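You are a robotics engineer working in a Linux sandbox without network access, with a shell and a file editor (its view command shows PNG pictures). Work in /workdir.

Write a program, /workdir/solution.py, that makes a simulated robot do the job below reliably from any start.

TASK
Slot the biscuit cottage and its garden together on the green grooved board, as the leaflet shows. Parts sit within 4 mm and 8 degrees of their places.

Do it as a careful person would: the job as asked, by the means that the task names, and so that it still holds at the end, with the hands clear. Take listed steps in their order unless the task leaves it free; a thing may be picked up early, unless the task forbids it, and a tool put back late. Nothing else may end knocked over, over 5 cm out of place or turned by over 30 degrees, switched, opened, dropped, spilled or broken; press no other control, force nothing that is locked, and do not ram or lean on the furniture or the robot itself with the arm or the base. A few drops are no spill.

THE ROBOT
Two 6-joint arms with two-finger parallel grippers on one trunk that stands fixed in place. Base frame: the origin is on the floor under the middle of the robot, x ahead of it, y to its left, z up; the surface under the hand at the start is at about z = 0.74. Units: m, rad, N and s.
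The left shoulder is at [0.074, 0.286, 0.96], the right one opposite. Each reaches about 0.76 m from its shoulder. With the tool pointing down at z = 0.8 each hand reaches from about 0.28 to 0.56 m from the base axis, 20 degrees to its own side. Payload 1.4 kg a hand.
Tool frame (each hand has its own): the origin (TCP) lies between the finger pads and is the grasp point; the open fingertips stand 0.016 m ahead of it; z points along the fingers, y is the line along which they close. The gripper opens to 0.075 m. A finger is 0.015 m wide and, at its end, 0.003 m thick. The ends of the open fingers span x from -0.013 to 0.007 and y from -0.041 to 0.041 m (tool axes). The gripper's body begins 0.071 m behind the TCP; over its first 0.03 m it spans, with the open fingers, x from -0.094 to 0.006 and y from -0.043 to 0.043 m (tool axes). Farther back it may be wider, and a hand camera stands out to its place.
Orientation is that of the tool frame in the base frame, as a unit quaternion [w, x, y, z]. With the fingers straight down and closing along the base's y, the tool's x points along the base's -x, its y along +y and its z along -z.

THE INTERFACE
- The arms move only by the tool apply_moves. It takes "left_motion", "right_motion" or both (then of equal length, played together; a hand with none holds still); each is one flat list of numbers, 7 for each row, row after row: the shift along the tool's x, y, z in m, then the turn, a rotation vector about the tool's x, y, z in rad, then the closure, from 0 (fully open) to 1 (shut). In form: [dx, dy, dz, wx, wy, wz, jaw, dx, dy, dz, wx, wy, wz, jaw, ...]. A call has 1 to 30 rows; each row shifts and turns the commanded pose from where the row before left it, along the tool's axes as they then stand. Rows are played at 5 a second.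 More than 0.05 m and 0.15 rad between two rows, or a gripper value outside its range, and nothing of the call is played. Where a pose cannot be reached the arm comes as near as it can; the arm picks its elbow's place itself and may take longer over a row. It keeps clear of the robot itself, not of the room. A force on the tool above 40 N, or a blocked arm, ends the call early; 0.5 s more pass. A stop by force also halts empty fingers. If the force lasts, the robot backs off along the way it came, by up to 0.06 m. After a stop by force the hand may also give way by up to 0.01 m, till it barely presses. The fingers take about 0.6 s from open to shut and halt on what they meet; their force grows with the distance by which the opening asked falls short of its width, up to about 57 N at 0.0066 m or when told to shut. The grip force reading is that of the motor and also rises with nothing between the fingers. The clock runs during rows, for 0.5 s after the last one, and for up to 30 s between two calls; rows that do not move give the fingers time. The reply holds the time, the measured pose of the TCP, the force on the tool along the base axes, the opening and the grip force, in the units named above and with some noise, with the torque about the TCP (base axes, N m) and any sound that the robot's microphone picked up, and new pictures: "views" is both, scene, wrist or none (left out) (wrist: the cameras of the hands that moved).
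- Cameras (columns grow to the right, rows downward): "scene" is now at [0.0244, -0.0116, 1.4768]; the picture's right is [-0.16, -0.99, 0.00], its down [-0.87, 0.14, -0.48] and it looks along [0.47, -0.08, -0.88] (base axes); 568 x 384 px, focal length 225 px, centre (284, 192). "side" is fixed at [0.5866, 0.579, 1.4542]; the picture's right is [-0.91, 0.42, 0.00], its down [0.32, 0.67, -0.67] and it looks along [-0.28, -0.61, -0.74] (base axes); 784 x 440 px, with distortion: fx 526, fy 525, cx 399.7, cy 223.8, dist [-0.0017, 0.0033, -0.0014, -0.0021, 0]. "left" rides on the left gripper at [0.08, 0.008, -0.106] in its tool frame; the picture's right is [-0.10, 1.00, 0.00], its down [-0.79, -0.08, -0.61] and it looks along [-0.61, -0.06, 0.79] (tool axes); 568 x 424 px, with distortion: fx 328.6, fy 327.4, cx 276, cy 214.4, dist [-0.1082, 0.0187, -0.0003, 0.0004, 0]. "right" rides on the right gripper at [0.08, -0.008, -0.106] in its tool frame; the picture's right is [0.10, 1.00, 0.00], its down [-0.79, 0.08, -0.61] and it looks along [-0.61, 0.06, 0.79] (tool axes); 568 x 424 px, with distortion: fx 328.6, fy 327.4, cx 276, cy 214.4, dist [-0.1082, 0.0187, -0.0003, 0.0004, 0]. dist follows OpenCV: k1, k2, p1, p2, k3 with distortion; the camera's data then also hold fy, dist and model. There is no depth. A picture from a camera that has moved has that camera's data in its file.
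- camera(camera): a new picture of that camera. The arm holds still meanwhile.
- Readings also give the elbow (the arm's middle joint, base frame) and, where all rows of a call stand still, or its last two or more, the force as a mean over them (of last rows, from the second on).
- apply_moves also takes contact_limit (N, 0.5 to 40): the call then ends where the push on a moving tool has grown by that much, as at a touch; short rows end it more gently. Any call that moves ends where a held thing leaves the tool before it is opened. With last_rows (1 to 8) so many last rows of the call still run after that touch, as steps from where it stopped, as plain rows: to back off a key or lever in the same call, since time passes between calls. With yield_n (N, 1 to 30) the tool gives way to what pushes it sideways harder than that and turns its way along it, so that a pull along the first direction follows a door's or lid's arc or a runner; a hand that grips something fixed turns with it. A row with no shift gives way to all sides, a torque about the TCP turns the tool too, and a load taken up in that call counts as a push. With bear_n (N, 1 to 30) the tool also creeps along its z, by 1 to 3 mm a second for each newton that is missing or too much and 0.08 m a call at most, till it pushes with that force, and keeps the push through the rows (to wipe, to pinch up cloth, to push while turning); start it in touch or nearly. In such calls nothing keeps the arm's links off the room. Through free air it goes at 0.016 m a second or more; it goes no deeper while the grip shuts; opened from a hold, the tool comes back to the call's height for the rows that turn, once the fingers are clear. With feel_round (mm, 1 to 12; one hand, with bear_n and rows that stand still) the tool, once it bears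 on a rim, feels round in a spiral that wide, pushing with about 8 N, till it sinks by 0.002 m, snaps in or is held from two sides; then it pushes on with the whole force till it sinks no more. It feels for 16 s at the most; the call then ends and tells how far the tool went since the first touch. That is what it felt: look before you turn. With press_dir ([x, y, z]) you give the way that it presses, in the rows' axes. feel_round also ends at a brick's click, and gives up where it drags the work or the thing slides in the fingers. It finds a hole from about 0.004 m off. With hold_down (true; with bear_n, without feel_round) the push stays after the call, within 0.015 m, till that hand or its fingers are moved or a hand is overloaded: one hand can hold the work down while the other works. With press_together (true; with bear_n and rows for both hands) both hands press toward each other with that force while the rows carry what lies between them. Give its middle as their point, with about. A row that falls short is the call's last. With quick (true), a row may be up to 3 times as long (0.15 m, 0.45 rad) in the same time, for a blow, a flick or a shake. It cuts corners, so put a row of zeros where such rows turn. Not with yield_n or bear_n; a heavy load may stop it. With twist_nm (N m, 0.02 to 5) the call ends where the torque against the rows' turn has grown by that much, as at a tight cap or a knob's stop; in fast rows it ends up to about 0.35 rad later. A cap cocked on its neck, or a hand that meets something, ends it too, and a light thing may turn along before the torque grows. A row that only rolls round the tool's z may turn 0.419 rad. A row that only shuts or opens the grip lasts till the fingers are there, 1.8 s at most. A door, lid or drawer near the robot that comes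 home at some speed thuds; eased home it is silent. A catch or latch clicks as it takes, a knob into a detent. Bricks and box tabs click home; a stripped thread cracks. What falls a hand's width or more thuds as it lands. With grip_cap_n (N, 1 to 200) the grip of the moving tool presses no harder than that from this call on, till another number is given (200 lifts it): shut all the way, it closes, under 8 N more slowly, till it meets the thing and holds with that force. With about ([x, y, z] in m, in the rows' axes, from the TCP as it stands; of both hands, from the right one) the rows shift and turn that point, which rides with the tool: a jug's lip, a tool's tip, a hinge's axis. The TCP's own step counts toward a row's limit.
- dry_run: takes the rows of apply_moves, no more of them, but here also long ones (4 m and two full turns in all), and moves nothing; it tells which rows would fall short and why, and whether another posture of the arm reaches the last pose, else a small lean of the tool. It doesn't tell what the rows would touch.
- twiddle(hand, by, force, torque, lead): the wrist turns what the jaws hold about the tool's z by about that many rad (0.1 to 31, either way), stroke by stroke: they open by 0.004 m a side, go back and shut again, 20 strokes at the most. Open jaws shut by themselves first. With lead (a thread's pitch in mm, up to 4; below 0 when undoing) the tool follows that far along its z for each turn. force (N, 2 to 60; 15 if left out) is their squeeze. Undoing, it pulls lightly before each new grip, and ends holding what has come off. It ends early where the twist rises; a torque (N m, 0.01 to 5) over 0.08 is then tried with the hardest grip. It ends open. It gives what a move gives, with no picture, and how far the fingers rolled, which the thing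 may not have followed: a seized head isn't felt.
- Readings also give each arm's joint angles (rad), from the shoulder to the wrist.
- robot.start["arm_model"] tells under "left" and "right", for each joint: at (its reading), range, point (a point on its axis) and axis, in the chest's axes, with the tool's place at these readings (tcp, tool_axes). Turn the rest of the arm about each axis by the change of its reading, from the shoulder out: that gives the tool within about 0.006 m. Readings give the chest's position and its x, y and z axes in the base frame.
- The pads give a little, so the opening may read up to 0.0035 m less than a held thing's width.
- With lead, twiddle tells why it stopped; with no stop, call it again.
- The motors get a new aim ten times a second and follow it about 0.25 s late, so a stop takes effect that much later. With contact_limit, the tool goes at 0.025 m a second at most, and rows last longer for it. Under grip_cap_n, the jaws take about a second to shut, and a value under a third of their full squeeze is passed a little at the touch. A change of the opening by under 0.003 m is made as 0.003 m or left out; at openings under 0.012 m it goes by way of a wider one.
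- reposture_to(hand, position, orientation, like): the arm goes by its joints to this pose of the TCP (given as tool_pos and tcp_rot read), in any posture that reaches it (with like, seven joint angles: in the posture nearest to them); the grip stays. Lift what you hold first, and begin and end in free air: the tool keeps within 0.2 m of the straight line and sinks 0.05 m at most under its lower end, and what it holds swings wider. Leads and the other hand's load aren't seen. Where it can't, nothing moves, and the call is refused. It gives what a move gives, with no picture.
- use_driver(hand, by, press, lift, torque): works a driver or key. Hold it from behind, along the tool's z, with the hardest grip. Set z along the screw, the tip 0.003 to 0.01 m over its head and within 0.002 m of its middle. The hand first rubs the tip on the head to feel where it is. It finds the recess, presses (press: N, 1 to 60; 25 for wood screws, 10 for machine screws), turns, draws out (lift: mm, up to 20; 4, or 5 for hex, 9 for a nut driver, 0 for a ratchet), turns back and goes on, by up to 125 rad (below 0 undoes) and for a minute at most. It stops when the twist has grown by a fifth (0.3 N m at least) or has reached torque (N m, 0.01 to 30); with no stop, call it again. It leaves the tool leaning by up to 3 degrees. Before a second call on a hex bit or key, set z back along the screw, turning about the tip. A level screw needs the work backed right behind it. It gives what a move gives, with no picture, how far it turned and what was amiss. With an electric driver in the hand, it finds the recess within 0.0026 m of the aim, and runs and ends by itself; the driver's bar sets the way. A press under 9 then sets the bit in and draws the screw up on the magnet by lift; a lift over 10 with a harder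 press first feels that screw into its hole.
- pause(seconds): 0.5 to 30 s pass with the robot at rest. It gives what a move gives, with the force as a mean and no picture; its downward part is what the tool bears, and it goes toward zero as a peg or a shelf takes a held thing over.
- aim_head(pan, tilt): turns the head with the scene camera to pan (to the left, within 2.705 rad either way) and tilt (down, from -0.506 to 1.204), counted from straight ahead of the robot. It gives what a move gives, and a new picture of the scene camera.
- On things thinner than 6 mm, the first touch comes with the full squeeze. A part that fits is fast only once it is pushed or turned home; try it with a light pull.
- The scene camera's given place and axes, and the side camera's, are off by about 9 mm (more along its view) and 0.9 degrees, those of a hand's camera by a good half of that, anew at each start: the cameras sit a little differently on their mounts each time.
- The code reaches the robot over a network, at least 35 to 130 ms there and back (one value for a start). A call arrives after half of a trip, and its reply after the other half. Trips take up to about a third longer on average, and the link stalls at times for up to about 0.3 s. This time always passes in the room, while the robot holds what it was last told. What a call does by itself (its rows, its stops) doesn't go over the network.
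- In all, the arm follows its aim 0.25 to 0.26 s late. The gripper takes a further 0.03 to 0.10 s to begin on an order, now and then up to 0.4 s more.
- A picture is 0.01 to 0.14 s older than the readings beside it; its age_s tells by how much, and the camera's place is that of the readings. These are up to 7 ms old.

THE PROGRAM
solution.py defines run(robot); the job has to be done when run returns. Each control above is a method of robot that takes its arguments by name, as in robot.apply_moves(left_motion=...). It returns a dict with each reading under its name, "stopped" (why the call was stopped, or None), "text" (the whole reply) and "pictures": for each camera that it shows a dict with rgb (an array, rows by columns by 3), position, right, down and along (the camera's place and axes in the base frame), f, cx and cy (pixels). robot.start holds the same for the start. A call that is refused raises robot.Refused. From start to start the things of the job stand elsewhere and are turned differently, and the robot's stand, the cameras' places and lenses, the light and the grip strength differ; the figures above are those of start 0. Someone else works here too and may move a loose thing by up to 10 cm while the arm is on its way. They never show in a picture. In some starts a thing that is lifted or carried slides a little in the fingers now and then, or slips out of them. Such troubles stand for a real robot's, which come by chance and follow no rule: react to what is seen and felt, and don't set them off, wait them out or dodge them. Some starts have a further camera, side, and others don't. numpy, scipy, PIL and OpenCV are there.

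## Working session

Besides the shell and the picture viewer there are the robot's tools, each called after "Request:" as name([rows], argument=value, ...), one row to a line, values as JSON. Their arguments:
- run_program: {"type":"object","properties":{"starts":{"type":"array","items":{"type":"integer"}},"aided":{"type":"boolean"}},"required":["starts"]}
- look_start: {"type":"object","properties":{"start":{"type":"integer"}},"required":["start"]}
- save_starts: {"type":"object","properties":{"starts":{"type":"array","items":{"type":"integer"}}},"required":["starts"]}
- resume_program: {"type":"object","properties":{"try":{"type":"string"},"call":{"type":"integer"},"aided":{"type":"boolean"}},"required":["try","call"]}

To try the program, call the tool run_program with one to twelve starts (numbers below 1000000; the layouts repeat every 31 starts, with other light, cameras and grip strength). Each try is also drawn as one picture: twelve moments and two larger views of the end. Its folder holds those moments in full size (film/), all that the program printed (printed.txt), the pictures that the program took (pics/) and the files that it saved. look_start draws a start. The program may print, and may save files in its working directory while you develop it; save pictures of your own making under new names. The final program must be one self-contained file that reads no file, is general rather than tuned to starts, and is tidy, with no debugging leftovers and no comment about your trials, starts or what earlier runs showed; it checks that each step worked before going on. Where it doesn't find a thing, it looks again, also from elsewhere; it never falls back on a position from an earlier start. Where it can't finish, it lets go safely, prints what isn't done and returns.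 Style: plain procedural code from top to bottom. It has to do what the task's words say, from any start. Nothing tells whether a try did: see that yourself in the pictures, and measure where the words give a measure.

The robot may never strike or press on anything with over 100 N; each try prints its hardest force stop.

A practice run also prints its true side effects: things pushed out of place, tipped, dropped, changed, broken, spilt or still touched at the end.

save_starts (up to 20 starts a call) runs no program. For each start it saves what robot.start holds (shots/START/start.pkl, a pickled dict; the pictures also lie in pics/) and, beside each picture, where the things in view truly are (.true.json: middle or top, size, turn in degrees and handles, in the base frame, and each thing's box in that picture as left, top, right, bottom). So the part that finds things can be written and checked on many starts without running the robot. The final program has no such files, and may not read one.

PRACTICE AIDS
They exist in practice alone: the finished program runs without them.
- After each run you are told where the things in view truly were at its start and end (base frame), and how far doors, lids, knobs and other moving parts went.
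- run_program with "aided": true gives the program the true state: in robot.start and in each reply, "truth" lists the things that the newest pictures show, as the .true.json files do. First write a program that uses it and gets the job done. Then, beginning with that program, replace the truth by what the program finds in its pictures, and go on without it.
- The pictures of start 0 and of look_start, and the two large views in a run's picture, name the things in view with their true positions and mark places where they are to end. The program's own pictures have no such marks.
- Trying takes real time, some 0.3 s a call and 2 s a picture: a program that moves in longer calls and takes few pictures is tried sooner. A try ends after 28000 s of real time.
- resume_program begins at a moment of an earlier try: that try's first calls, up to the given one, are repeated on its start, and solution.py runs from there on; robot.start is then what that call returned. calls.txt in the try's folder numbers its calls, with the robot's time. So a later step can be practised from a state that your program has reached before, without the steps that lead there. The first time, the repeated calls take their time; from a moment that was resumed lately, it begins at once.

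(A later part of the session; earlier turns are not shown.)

```bash
cd /workdir && cat src/a_head.py src/j_job.py src/k_run.py
```

```text
"""Slots the biscuit cottage and its garden together on the grooved board."""
from contextlib import suppress
from functools import cache
from itertools import chain, islice, product

import cv2
import numpy as np
from scipy.spatial import ConvexHull, cKDTree
from scipy.spatial.transform import Rotation

MM = 0.001
DEG = np.pi / 180
TABLE_Z = 0.74
HANDS = ("left", "right")


# ---------------------------------------------------------------- poses (4 x 4)

def shift(x=0.0, y=0.0, z=0.0):
    pose = np.eye(4)
    pose[:3, 3] = x, y, z
    return pose


def turn(x=0.0, y=0.0, z=0.0):
    pose = np.eye(4)
    pose[:3, :3] = cv2.Rodrigues(np.array([x, y, z], float))[0]
    return pose


def from_six(six):
    return shift(*six[:3]) @ turn(*six[3:])


def to_six(pose):
    return np.r_[pose[:3, 3], Rotation.from_matrix(pose[:3, :3]).as_rotvec()]


def inv(pose):
    back = np.eye(4)
    back[:3, :3] = pose[:3, :3].T
    back[:3, 3] = -pose[:3, :3].T @ pose[:3, 3]
    return back


def carry(pose, points):
    return points @ pose[:3, :3].T + pose[:3, 3]


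def adjoint(pose):
    """Takes a small motion (shift, turn) from the pose's own axes to the outer ones."""
    matrix = np.kron(np.eye(2), pose[:3, :3])
    matrix[:3, 3:] = np.cross(pose[:3, 3], pose[:3, :3].T).T
    return matrix


def unit(vectors):
    return vectors / np.maximum(np.linalg.norm(vectors, axis=-1, keepdims=True), 1e-12)


# ---------------------------------------------------------------- taking and setting parts

IN_HAND = spread(1.5, 0.6, 1.5, 0.6, 2, 0.6)
SLIDES = (spread(4, 0.3, 4, 0.5, 6, 0.5), spread(10, 0.5, 10, 2, 18, 2))
PRESSED = spread(0.7, 0.2, 0.7, 0.4, 4, 0.4)
THIN, PINCH = 12 * MM, 6.85 * MM


def jostle(world, plate):
    """Allows for a loose plate having shifted a little under a part."""
    if plate:
        loosen(world, plate, on_table(0.7, 0.4))


def standoff(world, hand, name, tool, opening):
    """The pose, just clear of the part, from which the fingers slide straight onto it at this tool pose."""
    shoulder, around = shoulder_of(world, hand), surroundings(world, [name])
    part, out = cKDTree(skin_of(bodies_of(world, [name]))), way_out(pose_of(world, name))
    if opening < THIN + 14 * MM:
        out = unit(out - (out @ tool[:3, 1]) * tool[:3, 1])
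    options = [(-np.inf, shift(*out * 0.02) @ tool)]
    for way in (out, unit(out - tool[:3, 2]), -tool[:3, 2]):
        room = 12 * MM
        for far in np.arange(0.02, 0.11, 0.01):
            pose = shift(*way * far) @ tool
            if strain(world, hand, pose) == np.inf:
                break
            joints = joints_for(shoulder, pose)
            room = min(room, arm_gap(world, around, hand, joints, opening))
            clear = min(part.query(skin_of(arm_bodies(shoulder, joints, 0)[:2]))[0].min(), 18 * MM)
            options.append((room + clear - far / 20, pose))
    return max(options, key=lambda option: option[0])[1]


def zero_jaws(world, hand):
    """Shuts the empty fingers in free air, so that they next open by whole millimetres."""
    if park(world, hand):
        set_opening(world, hand, 0)
        play(world, hand, [], grip_cap_n=200)


def squeeze(world, hand, grip, kind):
    """Shuts the fingers gently: to a capped force or, on a biscuit's faces, where a cap is overshot, to a set opening.

    The jaws go by whole steps from where they were last shut and make up any rest with a jerk;
    so that opening lies just over one of these steps."""
    if grip["width"] < THIN:
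        set_opening(world, hand, PINCH)
        play(world, hand, [world["aim"][hand]] * 4, grip_cap_n=200)
        return
    set_opening(world, hand, 0)
    for _ in range(4):
        width = world["reading"][hand + "_grip_width"]
        play(world, hand, [world["aim"][hand]], grip_cap_n=4 if kind == "gumdrop" else 10)
        if width - world["reading"][hand + "_grip_width"] < MM:
            break


def holding(world, hand, grip):
    width, force = (world["reading"][hand + key] for key in ("_grip_width", "_gripper_force"))
    return -5 * MM < width - grip["width"] < 4 * MM and (force > 1.5 or grip["width"] > THIN)


def still_there(world, hand, name):
    """Looks at a thing once more before this hand goes down to it, if need be with the other hand too."""
    return (fits(track(world, look(world, hand), name, NUDGED))
            or watch(world, other(hand), showing(world, name))
            and fits(track(world, look(world, other(hand)), name, NUDGED)))


def take(world, plan):
    """Looks for the part once more, grips it and lifts it out of its seat; True if the hand then holds it."""
    hand, grip, name = plan["hand"], plan["grip"], plan["pick"]["name"]
    kind, group = world["things"][name]["kind"], world["things"][name]["parent"] or name
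    opening, tool = opening_for(grip, 8 * MM), plan["pick"]["likeness"] @ grip["tool"]
    if grip["width"] < THIN:
        zero_jaws(world, hand)
    planned = pose_of(world, name) @ tool
    away = standoff(world, hand, name, planned, opening) @ inv(planned)
    if not travel(world, hand, joints_for(shoulder_of(world, hand), away @ planned), opening):
        return False
    if not still_there(world, hand, group):
        seek(world, group)
        return False
    goal = pose_of(world, name) @ tool
    if np.linalg.norm(to_six(inv(planned) @ goal) * (1, 1, 1, 0.1, 0.1, 0.1)) > 12 * MM:
        return False
    arrived = (reach(world, hand, away @ goal, np.array([3, 1.2, 6]) * MM)
               and reach(world, hand, shift(*away[:3, 3] * 0.35) @ goal, np.array([3, 1.2, 4]) * MM, 2)
               and reach(world, hand, goal, np.array([2, 1, 1.5]) * MM, 3))
    if arrived:
        squeeze(world, hand, grip, kind)
    if not (arrived and holding(world, hand, grip)):
        set_opening(world, hand, opening)
        relax(world, hand)
        reach(world, hand, away @ goal, 6 * MM)
        if not inspect(world, name):
            seek(world, name)
        return False
    out = way_out(pose_of(world, name))
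    off = to_six(inv(goal) @ pose_of(world, hand)) * (1, 0, 1, 0, 1, 0)
    world["things"][name].update(parent=hand, local=inv(grip["tool"] @ turn(x=-grip["skew"]) @ from_six(off)), stalls=0)
    reset_unknowns(world, name, own_axes(world, name, IN_HAND))
    jostle(world, plan["pick"]["parent"])
    reach(world, hand, shift(*out * (plan["pick"]["entry"] + HOVER + 4 * MM)) @ pose_of(world, hand), 4 * MM)
    return True


def target_of(world, seat):
    """The pose in which a part is let go in this seat."""
    return pose_of(world, seat["parent"]) @ seat["local"] @ seat["tilt"] @ seat["likeness"]


def offset_from(world, name, target, way):
    """How high the part is above the target pose, and the most that a point near its foot is aside of it."""
    skin = SKINS[world["things"][name]["kind"]]
    points = skin[skin[:, 2] < 30 * MM][::7]
    off = carry(pose_of(world, name), points) - carry(target, points)
    return (off @ way).mean(), np.linalg.norm(off - np.outer(off @ way, way), axis=1).max()


def line_up(world, hand, name, seat, way):
    """Brings the held part to rest just above its seat, checking each step by camera; True if it is then in line."""
    for _ in range(8):
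        height, aside = offset_from(world, name, target_of(world, seat), way)
        if aside < 0.9 * MM and height < seat["entry"] + 8 * MM:
            return True
        hover = shift(*way * np.clip(height - MM, seat["entry"] + 4 * MM, seat["entry"] + 7 * MM))
        if not glide(world, hand, hover @ target_of(world, seat) @ inv(world["things"][name]["local"])):
            return False
        if seat["parent"]:
            track(world, look(world, hand), seat["parent"])
    return offset_from(world, name, target_of(world, seat), way)[1] < 2.5 * MM


def lower(world, hand, name, seat, way):
    """Feeds the held part in step by step; True once it is down.

    Where slots or holes catch, it is raised and centred, or swayed under a light push. On a groove's rim
    that would only tip it in the fingers."""
    target = target_of(world, seat)
    goal = target @ inv(world["things"][name]["local"])
    height, centrings, sways = offset_from(world, name, target, way)[0], 0, 0
    while height > 1.2 * MM:
        step = min(5.5 * MM, height + 2 * MM)
        if not glide(world, hand, shift(*way * (height - step)) @ goal, 4 * MM):
            return False
        before, (height, aside) = height, offset_from(world, name, target, way)
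        push = -way @ pose_of(world, hand)[:3, :3] @ lead_of(world, hand)[:3]
        if before - height < 0.4 * step and push > 6 * MM * slackness(world, hand):
            if height < 3 * MM:
                break
            if seat["entry"] <= RAIL * MM or sways == 2:
                return False
            if aside > 1.7 * MM and centrings <= sways:
                centrings += 1
                relax(world, hand)
                reach(world, hand, shift(*way * (height + 3 * MM)) @ goal, MM, 3)
            elif aside < 5 * MM:
                sways += 1
                sway(world, hand, target[:3, 0] * (3.5 + sways) * MM, np.cross(way, target[:3, 0]) * 4 * MM)
            else:
                return False
            height = offset_from(world, name, target, way)[0]
    return True


def look_at_held(world, cameras, name, group, slacks):
    """Measures the held part against what it goes into; tells whether the cameras saw the one, and the other."""
    part_seen = group_seen = False
    for camera in cameras:
        view = look(world, camera)
        group_seen |= group is None or fits(track(world, view, group, NUDGED))
        part_seen |= fits(track(world, view, name, () if part_seen else slacks))
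    return part_seen, group_seen


def has_stayed(world, name, seat, camera):
    """Checks that a part sits where it was let go; it takes views from three sides to tell that it does not."""
    kind, local = world["things"][name]["kind"], seat["local"] @ seat["likeness"]
    for needed in (GOOD_SHARE, 0.65, 0.65):
        put(world, name, kind, seat["parent"], local, SETTLED if seat["parent"] else own_axes(world, name, on_table(3, 2)))
        share = confirm(world, look(world, camera), name)
        seated = seat["parent"] is None or sits_at(world, name, pose_of(world, seat["parent"]) @ local)
        if seated and (share or 0) >= needed:
            return True
        unlike = pose_of(world, camera + " camera")[:3, 3]
        camera = next((hand for hand in (other(camera), camera)
                       if watch(world, hand, [name], (0.2, 0.3), (25, 75), unlike)), camera)
    return fits(share) or inspect(world, name) or seek(world, name)


def let_go(world, hand, grip, name, seat, camera):
    """Opens the fingers, draws them clear and looks at the part."""
    opening = opening_for(grip, 4 * MM)
    set_opening(world, hand, opening)
    play(world, hand, [], grip_cap_n=200)
    let_go_at = seat["local"] @ (np.eye(4) if seat["parent"] else seat["tilt"]) @ seat["likeness"]
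    put(world, name, world["things"][name]["kind"], seat["parent"], let_go_at, SETTLED)
    jostle(world, seat["parent"])
    reach(world, hand, standoff(world, hand, name, pose_of(world, hand), opening), 6 * MM, 2)
    has_stayed(world, name, seat, camera)


def sought(seat, stalls):
    """Where to aim after so many stalls on a groove's rim: on a spiral round the place that the cameras give."""
    radius, angle = np.sqrt(stalls % 13) * MM * (seat["entry"] == RAIL * MM), 2.4 * (stalls - 1)
    return dict(seat, tilt=shift(radius * np.cos(angle), 0.8 * radius * np.sin(angle)) @ seat["tilt"]), radius


def set_in(world, hand, grip, name, seat):
    """Carries the held part to a seat, feeds it in and lets go once it is seen to be down; False if it never is."""
    group, way = seat["parent"], way_out(pose_of(world, seat["parent"]) @ seat["local"])
    shoulder, lowest = shoulder_of(world, hand), target_of(world, seat) @ grip["tool"]
    if not travel(world, hand, joints_for(shoulder, shift(*way * (seat["entry"] + HOVER + 3 * MM)) @ lowest)):
        return False
    stroke = arm_bodies(shoulder, joints_for(shoulder, lowest), FULL_OPENING)
    cameras, misses, near = [hand], 0, 4 * MM if group else 9 * MM
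    for _ in range(4):
        if not holding(world, hand, grip):
            return False
        unlike = pose_of(world, cameras[0] + " camera")[:3, 3]
        cameras = [other(hand)] * watch(world, other(hand), [name], unlike=unlike, avoid=stroke) + [hand]
        part_seen, group_seen = look_at_held(world, cameras, name, group, SLIDES)
        misses += not group_seen
        if misses == 2:
            seek(world, group)
            return False
        if np.linalg.norm(to_six(world["things"][name]["local"] @ grip["tool"]) * (1, 1, 1, 0.06, 0.06, 0.06)) > 12 * MM:
            return False
        aim, wide = sought(seat, world["things"][name]["stalls"])
        if not (part_seen and group_seen and (line_up(world, hand, name, aim, way) or not group)):
            continue
        down = lower(world, hand, name, aim, way)
        world["things"][name]["stalls"] += not down
        relax(world, hand)
        jostle(world, group)
        loosen(world, name, own_axes(world, name, PRESSED))
        if holding(world, hand, grip) and (down or offset_from(world, name, target_of(world, seat), way)[0] < near + 2 * MM):
            if not look_at_held(world, cameras[:1], name, group, ())[0]:
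                look_at_held(world, cameras, name, group, SLIDES)
            height, aside = offset_from(world, name, target_of(world, seat), way)
            if height < near + 0.5 * MM and aside < near + wide / 2:
                let_go(world, hand, grip, name, seat, cameras[0])
                return True
        rise = seat["entry"] + HOVER + 3 * MM - offset_from(world, name, target_of(world, seat), way)[0]
        reach(world, hand, shift(*way * rise) @ pose_of(world, hand), 4 * MM, 2)
    return False


def station_for_held(world, hand, grip, name, seats):
    return best_station(world, {None: surroundings(world, [name])}, hand,
                        stations(world, hand, grip, world["things"][name]["kind"], seats), opening_for(grip, 4 * MM), np.inf)


def deliver(world, plan):
    """Sets the held part in one of its seats or, failing that, anywhere it can wait; True if it got to its seat.

    A part that slips from the fingers is looked for in the seat under it, else all over the table."""
    hand, name, seat = plan["hand"], plan["pick"]["name"], plan["place"]
    kind = world["things"][name]["kind"]
    for attempt in range(9):
        if not holding(world, hand, plan["grip"]):
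            break
        grip = dict(plan["grip"], tool=inv(world["things"][name]["local"]))
        seats = plan["targets"] if attempt < 4 else waiting_seats(world, kind) if attempt < 7 else dumping_seats(world, name)
        station = station_for_held(world, hand, grip, name, seats)
        seat = station or seat
        if station and set_in(world, hand, grip, name, station):
            return attempt < 4
    if not holding(world, hand, plan["grip"]):
        under = [each for each in (seat, plan["pick"]) if each["parent"] and np.linalg.norm(
            (target_of(world, each) - pose_of(world, name))[:3, 3] * (1, 1, 0.2)) < 0.02]
        if under:
            let_go(world, hand, plan["grip"], name, under[0], other(hand))
        else:
            set_opening(world, hand, opening_for(plan["grip"], 4 * MM))
            relax(world, hand)
            seek(world, name)
    return False


# ---------------------------------------------------------------- sliding things into reach

RAKE_OPENING = {"board": 2 * MM, "roof": 66 * MM, "gumdrop": 8 * MM}
RAKE_SLACK = {"board": 6 * MM, "roof": 3 * MM, "gumdrop": 6 * MM}
SLIDE_LENGTHS = {"board": (0.04, 0.08), "roof": (0.05, 0.08), "gumdrop": (0.04, 0.07, 0.11, 0.15, 0.2)}
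MOST_DRAWN, AWKWARD, HOPELESS = 0.045, 2.5, 10


def rake_options(kind, axis):
    """Where in a thing's frame the fingertips can slide it along this axis: behind a rail of the board, in a
    roof's two holes, or low down behind a gumdrop. Each option is a tool pose and its cost."""
    fingers = skin_of([{"pose": shift(y=side * RAKE_OPENING[kind] / 2), "solids": FINGERS[side]} for side in (-1, 1)])
    across, ball = np.cross(UP, axis), kind == "gumdrop"
    for lean, tilt, heading in product(np.arange(-50, 51, 10) if ball else np.arange(-30, 31, 15),
                                       np.arange(-70, 71, 5) if ball else [0], (0, 90, 180, 270)):
        tool = (turn(*across * lean * DEG) @ turn(*axis * tilt * DEG)
                @ turn(z=np.arctan2(axis[1], axis[0]) + heading * DEG) @ DOWN)
        cost, tips = (lean ** 2 + tilt ** 2) * DEG ** 2, carry(tool, fingers)
        floor = tips[:, 2].min()
        tips = tips[tips[:, 2] < floor + {"board": 9, "roof": 1, "gumdrop": 20}[kind] * MM]
        ahead = tips @ axis + ball * np.interp((tips[:, 2] - floor) / MM + 3, *GUMDROP.T[::-1]) * MM
        touch = tips[ahead > ahead.max() - 2 * MM].mean(0)
        front = axis * ahead.max() + across * (touch @ across) + UP * floor
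        if kind == "board":
            for rail in SHAPES["board"][1:1 + len(BOARD_GROOVES)]:
                low, high = np.sort(carry(rail["frame"], rail["box"]), 0)
                point = np.clip(-axis, low + 7 * MM * np.abs(across), high - 7 * MM * np.abs(across))
                behind = point + 2.5 * MM * UP - RAKE_SLACK[kind] * axis
                yield shift(*behind - front) @ tool, cost + abs(point @ across) / 0.02
        elif kind == "roof" and abs(tool[0, 1]) > 0.99:
            yield shift(*3 * MM * UP - front) @ tool, cost
        elif ball and touch[2] - floor < 14 * MM and touch @ tool[:3, 2] > 0:
            for aside in (0, -3, 3):
                behind = (3 * UP + aside * across) * MM - RAKE_SLACK[kind] * axis
                yield shift(*behind - front) @ tool, cost + heading % 180 / 200 + abs(aside) / 4


def above(tool):
    return shift(z=0.014) @ tool @ shift(z=-0.025)


def plan_rake(world, name, axis, distance):
    """Each hand and tool pose, in the thing's frame, with the room to slide it so far along this axis; best first."""
    kind, pose, options = world["things"][name]["kind"], pose_of(world, name), []
    with_it, without_it = surroundings(world, []), surroundings(world, [name, *children(world, name)])
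    stroke = [shift(*axis * far) for far in np.arange(distance + RAKE_SLACK[kind], 0, -0.02)]
    for (tool, cost), hand in product(rake_options(kind, axis), HANDS):
        effort = max(strain(world, hand, pose @ each) for each in (tool, stroke[0] @ tool, above(tool)))
        options.append((cost + effort, hand, tool))
    for cost, hand, tool in sorted(options, key=lambda option: option[0]):
        shoulder = shoulder_of(world, hand)
        checks = [(above(tool), with_it, 6 * MM), (tool, without_it if kind == "roof" else with_it, MM)]
        if cost < np.inf and all(arm_gap(world, around, hand, joints_for(shoulder, pose @ each), RAKE_OPENING[kind]) > least
                                 for each, around, least in checks + [(step @ tool, without_it, 2 * MM) for step in stroke]):
            yield hand, tool


def rake(world, name, axis, distance):
    """Slides a thing along one of its own axes with the fingertips and looks where it went; False if no hand gets there."""
    kind, planned = world["things"][name]["kind"], pose_of(world, name)
    for hand, tool in islice(plan_rake(world, name, axis, distance), 4):
        if travel(world, hand, joints_for(shoulder_of(world, hand), planned @ above(tool)), RAKE_OPENING[kind]):
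            break
    else:
        return False
    if not still_there(world, hand, name):
        return seek(world, name)
    pose = pose_of(world, name)
    way, start = pose[:3, :3] @ axis, pose @ tool
    if (np.linalg.norm((pose - planned)[:3, 3]) < 8 * MM and reach(world, hand, shift(z=0.014) @ start, 1.5 * MM)
            and reach(world, hand, start, 1.2 * MM, 2)):
        for far in np.linspace(0, distance + RAKE_SLACK[kind], int(distance / 0.025) + 3)[1:]:
            lag = glide(world, hand, shift(*way * far) @ start, 4 * MM) and far - (pose_of(world, hand) - start)[:3, 3] @ way
            if not lag or lag > 0.025:
                break
        else:
            play(world, hand, [shift(*way * lag) @ world["aim"][hand]], 4 * MM)
    moved = way * max((pose_of(world, hand) - start)[:3, 3] @ way - RAKE_SLACK[kind], 0)
    relax(world, hand)
    world["drawn"] += moved * (name == "board")
    lay_down(world, name, shift(*moved) @ pose)
    for clear in (shift(*0.012 * UP - 4 * MM * way) @ pose_of(world, hand), shift(*moved) @ pose @ above(tool)):
        glide(world, hand, clear)
    return still_there(world, hand, name) or seek(world, name)


def free_slides(world, name):
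    """The straight slides of a thing that bump into nothing and that a hand can do, as axis and distance.

    Those that end most in the open come first."""
    kind, pose, group = world["things"][name]["kind"], pose_of(world, name), [name, *children(world, name)]
    skin, around, slides = skin_of(bodies_of(world, group))[::5], surroundings(world, group), []
    least = min(gap(around, skin, np.zeros(len(skin))) - MM, 4 * MM)
    if kind == "gumdrop":
        axes = [turn(z=angle)[:3, 0] @ pose[:3, :3] for angle in np.arange(0, 360, 5) * DEG]
    else:
        axes = [turn(z=angle)[:3, 0].round() for angle in np.arange(0, 360, 90) * DEG]
    for number, axis in enumerate(axes):
        for distance in SLIDE_LENGTHS[kind]:
            swept = np.concatenate([skin + pose[:3, :3] @ axis * far for far in np.arange(distance, 0, -0.01)])
            end = carry(pose, axis * distance)
            if end[0] < min(world["front"] + 0.03, pose[0, 3]) or gap(around, swept, np.zeros(len(swept))) < least:
                break
            crowding = max(0.07 - around["things"].query(end)[0], 0) + 2 * max(0.06 - end[1] + world["wall"], 0)
            slides.append((crowding + abs(end[0] - 0.35) / 4 + distance / 6, number, distance))
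    possible = cache(lambda number, distance: any(plan_rake(world, name, axes[number], distance)))
    return ((axes[number], distance) for _, number, distance in sorted(slides)
            if possible(number, 0.0) and possible(number, distance))


def hardship(world, kind, sources, targets):
    """The cost of the best move between these seats, up to a limit."""
    plan = plan_move(world, kind, sources, targets)
    return min(plan["cost"], HOPELESS) if plan else HOPELESS


def ease_reach(world, kind, names, place):
    """Slides a part that is hard to pick up, or else the board, to where the hands do better; False if nothing helps."""
    targets, sources = seats_for(kind, place), seats_of(world, names)
    loose = [name for name in names if kind in RAKE_OPENING and world["things"][name]["parent"] is None]
    picking = hardship(world, kind, sources, sources) if loose else 0
    stuck = picking > DETOUR
    for name in [*loose, "board"] if picking == HOPELESS else loose if stuck else ["board"]:
        thing, options = world["things"][name], []
        home = thing["local"]
        for axis, distance in chain([(UP, 0.0)], islice(free_slides(world, name), 8)):
            thing["local"] = home @ shift(*axis * distance)
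            sources = seats_of(world, [name] if name in loose else names)
            hard_end = sources if stuck else targets
            cost = min(hardship(world, kind, sources, targets), hardship(world, kind, hard_end, hard_end) + 2 * DETOUR)
            thing["local"] = home
            too_far = name == "board" and np.linalg.norm(world["drawn"] + home[:3, :3] @ axis * distance) > MOST_DRAWN
            options.append((cost + (0.7 + too_far if distance else 0), axis, distance))
            if stuck and cost < 1:
                break
        for cost, axis, distance in sorted(options[1:], key=lambda option: option[0]):
            if cost < options[0][0] and rake(world, name, axis, distance):
                return True
    return False


def return_board(world):
    """Slides the board back to within a few centimetres of where it was, as long as that makes headway."""
    away = np.inf
    while MOST_DRAWN < np.linalg.norm(world["drawn"]) < away - 5 * MM:
        drawn, away = world["drawn"] @ pose_of(world, "board")[:3, :3], np.linalg.norm(world["drawn"])
        axis = -np.sign(drawn) * (np.abs(drawn) == np.abs(drawn).max())
        rake(world, "board", axis, min(abs(drawn @ axis) - 0.02, 0.07))
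# ---------------------------------------------------------------- the job

def open_work(world, kind):
    """The places of this kind that are not yet filled, and the parts that are not yet in a place."""
    places, names = [], [name for name, thing in world["things"].items() if thing["kind"] == kind]
    for place in PLACES[kind]:
        there = [name for name in names if world["things"][name]["parent"] == "board"
                 and sits_at(world, name, pose_of(world, "board") @ place)]
        if there:
            names.remove(there[0])
        else:
            places.append(place)
    return places, names


def build(world, kind):
    """Fills the places of one kind of part; True once all are filled.

    A fallen part comes first, then the place for which something has been slid into reach, then the hardest."""
    world["failed"], eased = [], None
    for _ in range(2 * len(PLACES[kind]) + 10):
        places, names = open_work(world, kind)
        hands_full = any(children(world, hand) for hand in HANDS)
        if not places or hands_full or any(missing(world, name) for name in ["board", *names]):
            break
        fallen = [name for name in names if has_fallen(world["things"][name])]
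        plans = [plan_route(world, kind, fallen[:1] or names, place) for place in places]
        costs = [plan["cost"] if plan else np.inf for plan in plans]
        order = sorted(range(len(places)), key=lambda i: costs[i] if fallen else -np.inf if places[i] is eased else -costs[i])
        if costs[order[0]] > AWKWARD and not fallen and ease_reach(world, kind, names, places[order[0]]):
            eased = places[order[0]]
            continue
        plan = next((plans[i] for i in order if plans[i]), None)
        if plan is None:
            break
        if not (take(world, plan) and deliver(world, plan)):
            world["failed"].append(plan)
    return not open_work(world, kind)[0]


def review(world):
    """Looks the work over from both sides, and searches for any part that is plainly no longer where it was set."""
    names = [name for name in children(world, "board") if world["things"][name]["kind"] not in COVERED]
    shares, seats = {name: [] for name in names}, seats_of(world, names)
    for hand in HANDS:
        if watch(world, hand, showing(world, "board"), (0.22, 0.3), (40, 70)):
            view = look(world, hand)
            if fits(track(world, view, "board", NUDGED)):
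                for name, seen in shares.items():
                    seen += [share for share in [track(world, view, name, UNSETTLED)] if share is not None]
        park(world, hand)
    for (name, seen), seat in zip(shares.items(), seats):
        if not (fits(max(seen, default=None)) and in_place(world, name)):
            has_stayed(world, name, dict(seat, likeness=np.eye(4)), nearest_first(pose_of(world, name)[:3, 3])[0])


def clear_hands(world):
    """Puts down on the table whatever a hand still holds, and draws both hands back."""
    for hand in HANDS:
        for name in children(world, hand):
            grip = grip_at(inv(world["things"][name]["local"]), world["reading"][hand + "_grip_width"] / MM, 0)
            station = station_for_held(world, hand, grip, name, dumping_seats(world, name))
            if station:
                travel(world, hand, joints_for(shoulder_of(world, hand), shift(z=2 * MM) @ station["tools"][0]))
            world["things"][name].update(parent=None, local=pose_of(world, name))
            set_opening(world, hand, opening_for(grip, 4 * MM))
            play(world, hand, [])
    park_both(world)


def assemble(world):
    """Follows the leaflet step by step, then looks the work over and mends what has come out of place."""
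    if not survey(world):
        print("Not done: the board or some of the kit was not found.")
    elif all(build(world, kind) for kind in ORDER):
        return_board(world)
        review(world)
        for kind in ORDER:
            if kind not in COVERED:
                build(world, kind)


def run(robot):
    world = new_world(robot)
    for stage in (assemble, clear_hands):
        try:
            stage(world)
        except robot.Refused as refusal:
            print("The robot refused a call:", refusal)
    for kind in ORDER:
        if open_work(world, kind)[0]:
            print(f"Not done: {len(open_work(world, kind)[0])} x {kind} not in place.")
```

```bash
cd /workdir && cat src/g_plan.py
```

```text
# ---------------------------------------------------------------- keeping clear

ARM_PADS = np.concatenate([np.full(len(solid["skin"]), solid["pad"])
                           for body in arm_bodies(np.eye(4), np.zeros(6), 0) for solid in body["solids"]])
HAND_POINTS = len(skin_of(arm_bodies(np.eye(4), np.zeros(6), 0)[:4]))
UP = np.array([0.0, 0.0, 1.0])
FAR, ROBOT_FRONT = 0.04, 0.115
ROBOT_PLATE = np.array([(-1, -0.45, 0.797), (0.168, 0.45, 0.854)])


def other(hand):
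    return HANDS[1 - HANDS.index(hand)]


def mark_room(world):
    """Boxes to keep out of: the table, the robot, the wall, and what may stand left of and behind the kit."""
    points = np.r_[world["corners"], skin_of(bodies_of(world, PLATES))]
    points = points[points[:, 2] > TABLE_Z / 2]
    world["corners"] = np.array([points.min(0), points.max(0)])
    back, left = world["corners"][1, :2] + (0.015, 0.04)
    cleared = max(left, *(pose_of(world, name)[1, 3] + 0.025 for name in children(world, None)))
    world["room"] = np.array(
        [[(-1, -1, 0), (2, 1, TABLE_Z - 0.008)], ROBOT_PLATE,
         [(-1, -0.05, 0), (0.01, 0.05, 2)], [(-1, -2, 0), (2, world["wall"] - 2 * MM, 2)],
         [(0.15, cleared, 0), (2, 1, TABLE_Z + 0.02)],
         [(pose_of(world, "house rack")[0, 3] - 0.09, left + 0.025, 0), (2, 1, 0.9)]]
        + [[(back + 0.4 * height, world["leaflet"], 0), (2, 1, TABLE_Z + height + 0.06)]
           for height in np.arange(0, 0.25, 0.03)])


def is_free(world, point):
    """Whether the table at this point lies outside the boxes to keep out of."""
    point = np.r_[point[:2], TABLE_Z + 0.01]
    return not ((world["room"][:, 0] < point) & (point < world["room"][:, 1])).all(1).any()


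def surroundings(world, without, arms=()):
    """What a hand has to keep clear of: the room, all things but those named, and these bodies of the other arm."""
    return {"things": cKDTree(skin_of(bodies_of(world, all_but(world, without))), balanced_tree=False),
            "room": world["room"], "arm": cKDTree(skin_of(arms) if arms else [(9, 9, 9)]), "arm margin": 0.02}


def box_gap(points, box):
    outside = points - np.clip(points, *box)
    return np.sqrt(np.einsum("ij,ij->i", outside, outside).min())


def gap(around, points, pads):
    """The least distance of these padded points from the surroundings, up to FAR."""
    low, high, least = points.min(0) - FAR, points.max(0) + FAR, FAR
    for tree, margin in ((around["things"], 0.0), (around["arm"], around["arm margin"])):
        limit = least + margin + pads
        near = ((points > tree.mins - limit[:, None]) & (points < tree.maxes + limit[:, None])).all(1)
        if near.any():
            away = tree.query(points[near], eps=0.1, distance_upper_bound=limit[near].max())[0]
            least = min(least, (away - pads[near]).min() - margin)
    for box in around["room"][((around["room"][:, 0] < high) & (around["room"][:, 1] > low)).all(1)]:
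        least = min(least, box_gap(points, box))
    return least


def arm_gap(world, around, hand, joints, opening, held=np.zeros((0, 3)), every=1):
    """The room round the arm and round these points that its tool holds.

    The robot keeps off its own plate by its readings, so there the arm also counts as it reads."""
    arm = arm_bodies(shoulder_of(world, hand), joints, opening)
    skin = skin_of(arm)
    room = gap(around, np.r_[skin[::every], carry(arm[2]["pose"], held)], np.r_[ARM_PADS[::every], np.zeros(len(held))])
    if box_gap(skin[::9], ROBOT_PLATE) < 2 * FAR:
        read = skin_of(arm_bodies(SHOULDER[hand], joints - joint_bias(world, hand), opening))
        room = min(room, box_gap(read, ROBOT_PLATE) - 4 * MM)
    return min(room, skin[:HAND_POINTS, 0].min() - ROBOT_FRONT)


def strain(world, hand, tool):
    """The cost of a tool pose near the arm's limits; infinite beyond them."""
    joints = joints_for(shoulder_of(world, hand), tool) - joint_bias(world, hand)
    spare = leeway(joints)
    return 6 * max(0.0, 0.16 - spare) + 2 * max(0.0, 1.0 - joints[2]) if spare > 0.04 else np.inf


# ---------------------------------------------------------------- choosing a grip

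# Where the fingers may close on two edges of a biscuit: the frame of the touch, the width (mm) and the cost.
# A wall is held between its slots, a gable between its peg and the lower side of a tab.
EDGE_GRIPS = {kind: [(shift(z=z * MM), width, cost) for z, width, cost in grips] for kind, grips in {
    "wall": [(57, 60.8, 0.5)], "cleft tree": [(58, 43, 0), (36, 58, 0.1)], "pointed tree": [(58, 43, 0), (36, 58, 0.2)],
    "toadstool": [(25, 44, 0)], "frog": [(38, 42, 0)], "gate": [(27, 44, 0), (33, 44, 0.3)],
    "fence": [(25, 68, 0), (31, 68, 0.3)]}.items()}
EDGE_GRIPS["gable"] = [(shift(z=100 * MM) @ turn(y=side * SLOPE) @ spot(side * 18.5, 0, 10.5, 0), 62, 0) for side in (-1, 1)]
FINGER_ROOM = {"wall": 2.4}
# x and z (mm) of spots where they may pinch its faces, and the cost: held so, it can swivel in the fingers.
FACE_GRIPS = {
    "wall": [(0, 50, 1.0), (18, 50, 1.1), (47, 48, 1.6)], "gable": [(0, 86, 1.0), (22, 76, 1.2), (45, 55, 1.7)],
    "cleft tree": [(11, 58, 1.0), (19, 42, 1.2)], "pointed tree": [(17, 47, 1.2), (22, 32, 1.4)],
    "toadstool": [(0, 39, 1.0)], "frog": [(0, 42, 1.0)], "gate": [(0, 37, 1.0)], "fence": [(0, 30, 1.0), (17, 30, 1.2)],
}
# How far above its place (mm) a part first meets what takes it.
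ENTRY = {"gable": 60, "pointed tree": 72, "roof": 13, "gumdrop": 10}
HOVER = 9 * MM
DETOUR = 1.5


def grip_at(tool, width, cost, spare=40, rough=False, skew=0.0):
    """A grip: the tool's pose in the part's frame, the width held and the room for a finger.

    A rough grip only serves to fetch a part; a skew one turns it by that angle as the fingers shut."""
    return {"tool": tool @ turn(x=skew), "width": width * MM, "cost": cost + 4 * abs(skew), "spare": spare * MM,
            "rough": rough, "skew": skew}


def grips_for(kind):
    """The ways to hold a part. A gumdrop by the wall or far away can only be pinched askew, to fetch it."""
    grips = []
    for lean in np.arange(-70, 71, 7) * DEG:
        tool, cost, dip = turn(y=lean) @ DOWN, 0.8 * lean ** 2, abs(np.sin(lean))
        for touch, width, extra in EDGE_GRIPS.get(kind, []):
            grips.append(grip_at(touch @ spot(0, 0, 3 * dip * (kind == "gable"), 90) @ tool @ shift(z=-6 * MM),
                                 width, cost + extra, FINGER_ROOM.get(kind, 40)))
        for x, z, extra in FACE_GRIPS.get(kind, []):
            grips += [grip_at(spot(side * x, 0, z, 0) @ tool, 8, cost + extra) for side in (-1, 1)[not x:]]
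        if kind == "roof" and abs(lean) < 50 * DEG:
            grips += [grip_at(spot(x, 0, 0.5 + z + 6.5 * dip, 0) @ tool @ shift(z=-FINGERTIP),
                              58, 2 * cost + abs(x) / 40 + z)
                      for x, z in ((-14, 0), (0, 0), (14, 0), (0, 2))]
        if kind == "gumdrop" and -57 * DEG < lean < 36 * DEG:
            grips.append(grip_at(shift(z=9.5 * MM) @ tool @ shift(z=(7 - 4 * dip) * MM - FINGERTIP), 24, cost, 6))
            for askew in np.array([-17, -9, 9, 17]) * DEG:
                height = 18.5 * abs(np.sin(askew)) + (4 - dip) * np.cos(lean) + 6.5 * dip
                grips.append(grip_at(shift(z=height * MM) @ turn(x=askew) @ tool @ shift(z=(4 - dip) * MM - FINGERTIP),
                                     24, cost + 14 * askew ** 2, 3.5, True))
    return grips


def fallen_grips_for(kind):
    """Further ways to hold a biscuit that has fallen.

    Flat on the table, its edges leave room only for the fingertips' corners; propped up, it can be pinched by its rim."""
    grips = [grip_at(touch @ spot(0, -2 * side, 0, 90) @ turn(y=side * lean) @ DOWN
                     @ shift(x=-6.5 * MM * side * min(4 * np.cos(lean), 1), z=-FINGERTIP),
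                     width, 1 + extra, FINGER_ROOM.get(kind, 40))
             for touch, width, extra in EDGE_GRIPS.get(kind, []) for side in (-1, 1)
             for lean in np.r_[34:77:7, 90, 104, 118] * DEG]
    if kind == "roof":
        grips += [grip_at(spot(x, 0, 4, 0) @ turn(y=lean) @ DOWN @ shift(z=3.5 * MM - FINGERTIP),
                          58, 1 + abs(x) / 40, rough=True)
                  for x in (0, -14, 14, -28, 28, -42, 42, -50, 50) for lean in np.arange(-84, 85, 14) * DEG]
    for heading in () if kind == "gumdrop" else np.arange(-90, 91, 15) * DEG:
        ray = shift(*SKINS[kind].mean(0)) @ SHAPES[kind][0]["frame"] @ turn(z=heading)
        skin = carry(inv(ray), SKINS[kind])
        rim = ray @ shift(x=skin[np.abs(skin[:, 1]) < 4 * MM, 0].max() - 12 * MM)
        grips += [grip_at(rim @ turn(z=slant) @ turn(y=-90 * DEG) @ turn(z=roll) @ shift(z=-FINGERTIP),
                          8, 2.5, spare=6.5, rough=True, skew=skew)
                  for slant, roll, skew in np.radians(list(product((-50, -20, 20, 50), (-90, 90), (-16, 0, 16))))]
    return grips


def clear_of_palm(kind, grips):
    part, palm = cKDTree(SKINS[kind]), skin_of([{"pose": np.eye(4), "solids": PALM + HAND_CAMERA}])
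    return [grip for grip in grips if part.query(carry(grip["tool"], palm))[0].min() > 10 * MM]


GRIPS = {kind: clear_of_palm(kind, grips_for(kind)) for kind in ORDER}
FALLEN_GRIPS = {kind: clear_of_palm(kind, fallen_grips_for(kind)) for kind in ORDER}


def likenesses(kind):
    """The turns that leave a part looking the same."""
    count = 24 if kind == "gumdrop" else 2
    return [turn(z=2 * np.pi * i / count) for i in range(count)]


def misfit(world, name, pose):
    """How far a part is from this pose: its middle in mm, and its turn in degrees."""
    kind, off = world["things"][name]["kind"], inv(pose) @ pose_of(world, name)
    middle = (SKINS[kind].min(0) + SKINS[kind].max(0)) / 2
    if kind == "gumdrop":
        turned = np.arccos(np.clip(off[2, 2], -1, 1))
    else:
        turned = min(np.linalg.norm(to_six(off @ likeness)[3:]) for likeness in likenesses(kind))
    return np.linalg.norm(carry(off, middle) - middle) / MM, turned / DEG


def sits_at(world, name, pose):
    away, turned = misfit(world, name, pose)
    return away < 3.5 and turned < 7


def in_place(world, name):
    return any(sits_at(world, name, pose_of(world, "board") @ place) for place in PLACES[world["things"][name]["kind"]])


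def has_fallen(seat):
    """Whether a loose part lies on its side or on top of something."""
    return seat["parent"] is None and (seat["local"][2, 2] < np.cos(3 * DEG) or seat["local"][2, 3] > TABLE_Z + 3 * MM)


def opening_for(grip, spare):
    """The fingers' opening with this much to spare on either side, as far as there is room for it."""
    return min(grip["width"] + 2 * min(spare, grip["spare"]), FULL_OPENING)


def way_out(pose):
    """The direction in which a part leaves the seat that it has in this pose."""
    return pose[:3, 2] if pose[2, 2] > 0.7 else UP


def seat_at(parent, local, entry, cost=0.0, tilt=np.eye(4), name=None):
    """A seat that a part meets entry above it; it is let go there, displaced by tilt."""
    return {"parent": parent, "local": local, "entry": entry, "cost": cost, "tilt": tilt, "name": name}


def seats_for(kind, place):
    """Where the hand needs it, a roof is hooked over its tabs too flat, or a foot set in its groove askew."""
    if kind == "roof":
        hinge = shift(y=29 * MM)
        tilts = [(8 * angle, hinge @ turn(x=-angle) @ inv(hinge)) for angle in np.array([0, 5, 9, 13, 17]) * DEG]
    else:
        angles = (0,) if kind in ENTRY else (0, -4, 4, -7, 7)
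        tilts = [(abs(angle) / 4, shift(z=abs(angle) * MM / 4) @ turn(x=angle * DEG)) for angle in angles]
    return [seat_at("board", place, ENTRY.get(kind, RAIL) * MM, cost, tilt) for cost, tilt in tilts]


def stations(world, hand, grip, kind, seats):
    """Each way in which the hand reaches one of these seats with this grip, cheapest first."""
    found, tips = [], np.array(box_corners((-6 * MM, 6 * MM), (-grip["width"] / 2, grip["width"] / 2), [FINGERTIP]))
    for seat in seats:
        pose = pose_of(world, seat["parent"]) @ seat["local"]
        for likeness in () if grip["rough"] and seat["parent"] else likenesses(kind):
            low = pose @ seat["tilt"] @ likeness @ grip["tool"]
            high = shift(*way_out(pose) * (seat["entry"] + HOVER)) @ low
            cost = strain(world, hand, low) if carry(low, tips)[:, 2].min() > TABLE_Z - MM else np.inf
            cost = max(cost, strain(world, hand, high)) if np.isfinite(cost) else cost
            if np.isfinite(cost):
                found.append(dict(seat, likeness=likeness, tools=(low, high), cost=cost + seat["cost"]))
    return sorted(found, key=lambda station: station["cost"])


def best_station(world, around, hand, found, opening, budget):
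    """The cheapest of these stations once the room round the hand is counted in."""
    best = None
    for station in found:
        if station["cost"] >= budget:
            break
        room = min(arm_gap(world, around[station["name"]], hand, joints_for(shoulder_of(world, hand), tool), opening)
                   for tool in station["tools"])
        cost = station["cost"] + (max(0.0, 8 * MM - room) / (5 * MM)) ** 2
        if room > 1.5 * MM and cost < budget:
            best, budget = dict(station, cost=cost), cost
    return best


def plan_move(world, kind, sources, targets):
    """The best hand and grip for taking a part from one of the sources to one of the targets; None if there is none."""
    options, fallen = [], any(has_fallen(seat) for seat in sources)
    around = {seat["name"]: surroundings(world, [seat["name"]]) for seat in sources}
    for hand in HANDS:
        for grip in GRIPS[kind] + FALLEN_GRIPS[kind] * fallen:
            picks = stations(world, hand, grip, kind, sources)
            if fallen and not best_station(world, around, hand, picks, opening_for(grip, 8 * MM), np.inf):
                continue
            places = picks and stations(world, hand, grip, kind, targets)
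            if places:
                grip = dict(grip, cost=grip["cost"] + sum(
                    failed["hand"] == hand and np.trace(inv(failed["grip"]["tool"]) @ grip["tool"]) > 3.9
                    for failed in world["failed"]))
                options.append((grip["cost"] + picks[0]["cost"] + places[0]["cost"], hand, grip, picks, places))
    best = {"cost": np.inf}
    for least, hand, grip, picks, places in sorted(options, key=lambda option: option[0]):
        if least >= best["cost"]:
            break
        budget = best["cost"] - grip["cost"]
        pick = best_station(world, around, hand, picks, opening_for(grip, 8 * MM), budget - places[0]["cost"])
        place = pick and best_station(world, {**around, None: around[pick["name"]]}, hand, places,
                                      opening_for(grip, 4 * MM), budget - pick["cost"])
        if place:
            best = {"cost": grip["cost"] + pick["cost"] + place["cost"], "hand": hand, "grip": grip,
                    "pick": pick, "place": place, "targets": targets}
    return best if "hand" in best else None


def lying_pose(kind):
    """How a thing lies on the table, about its middle."""
    return shift(z=4 * MM) @ UPRIGHT @ shift(z=-SKINS[kind][:, 2].mean()) if kind in HALF_OUTLINES else np.eye(4)


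def groove_seats(kind):
    """The grooves in which a standing biscuit could wait for a second grip."""
    return [seat_at(parent, spot(x, y, top, heading), RAIL * MM)
            for parent, top, grooves in [("board", LAWN_TOP, BOARD_GROOVES),
                                         *((rack, RACK_TOP, RACK_GROOVES[rack]) for rack in RACK_GROOVES)]
            for owner, x, y, heading in grooves if GROOVE_LENGTH[owner] > GROOVE_LENGTH.get(kind, np.inf) - 4]


def table_seats(world, kind, cost=0.0, headings=(0, 45, 90, 135), rest=np.eye(4)):
    return [seat_at(None, shift(world["front"] + x, y, TABLE_Z) @ turn(z=heading * DEG) @ rest, 0.0, cost)
            for x in (0.05, 0.1, 0.15, 0.22) for y in np.arange(-0.3, 0.31, 0.05)
            for heading in headings[:1 if kind == "gumdrop" else None]]


def vacant(world, kind, seats):
    """Those of these seats where the part would touch nothing else."""
    things = surroundings(world, [name for hand in HANDS for name in children(world, hand)])["things"]
    above_rails = SKINS[kind][SKINS[kind][:, 2] > (RAIL + 8) * MM]
    return [seat for seat in seats if things.query(carry(pose_of(world, seat["parent"]) @ seat["local"],
                                                         above_rails if seat["parent"] else SKINS[kind]))[0].min() > 7 * MM]


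def seats_of(world, names):
    return [seat_at(world["things"][name]["parent"], world["things"][name]["local"], RAIL * MM, name=name) for name in names]


def waiting_seats(world, kind):
    """Free grooves and spots on the table where a part can stand."""
    return vacant(world, kind, groove_seats(kind) + table_seats(world, kind, 2))


def dumping_seats(world, name):
    """Free spots on the table where a part can be put down just as it hangs, with the fingertips clear of the table."""
    kind, skin = world["things"][name]["kind"], skin_of(bodies_of(world, [name]))
    rest = shift(*-skin[:, :2].mean(0), -skin[:, 2].min()) @ pose_of(world, name)
    tips = skin_of(arm_now(world, world["things"][name]["parent"])[:2])[:, 2].min()
    tilt = inv(rest) @ shift(z=max(skin[:, 2].min() - tips + 2 * MM, 0)) @ rest
    return [dict(seat, tilt=tilt) for seat in vacant(world, kind, table_seats(world, kind, 0, range(0, 360, 45), rest))]


def lying_seats(world, kind):
    """Free spots where a part can lie, top toward the robot: let go there flat, or still raised about one of its sides."""
    rest, tilts = lying_pose(kind), [(0.0, np.eye(4))]
    for heading, angle in product((0, 90, 180, 270), (30, 60)):
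        side = inv(rest) @ turn(z=heading * DEG)
        hinge = side @ shift(x=carry(inv(side), SKINS[kind])[:, 0].max())
        tilts.append((angle / 30, hinge @ turn(y=angle * DEG) @ inv(hinge)))
    return [dict(seat, cost=cost, tilt=tilt) for cost, tilt in tilts
            for seat in vacant(world, kind, table_seats(world, kind, 0, (-135, -90, -45), rest))]


def plan_righting(world, kind, sources):
    """A move that stands a fallen part up anywhere or else first lays it down where that can be done."""
    upright, flat = waiting_seats(world, kind), lying_seats(world, kind)
    plan = plan_move(world, kind, sources, upright)
    for _ in range(0 if plan else 8):
        plan = plan_move(world, kind, sources, flat)
        if plan is None:
            break
        laid = plan["place"]["local"]
        if plan_move(world, kind, [seat_at(None, laid, 0.0)], upright):
            return dict(plan, targets=[seat for seat in flat if (seat["local"] == laid).all()])
        flat, plan = [seat for seat in flat if np.abs(seat["local"] - laid).max() > 0.05], None
    return plan


def plan_route(world, kind, names, place):
    """The next move toward filling this place with one of these parts: straight there, or to a resting seat."""
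    sources = seats_of(world, names)
    best = plan_move(world, kind, sources, seats_for(kind, place))
    if best is None or best["cost"] > 2 * DETOUR:
        rests = []
        for seat in vacant(world, kind, groove_seats(kind) or table_seats(world, kind)):
            onward = plan_move(world, kind, [seat], seats_for(kind, place))
            if onward:
                rests.append(dict(seat, cost=onward["cost"] + DETOUR))
        first = plan_move(world, kind, sources, rests)
        if first and (best is None or first["cost"] < best["cost"]):
            best = first
    return plan_righting(world, kind, sources) if best is None and has_fallen(sources[0]) else best
```

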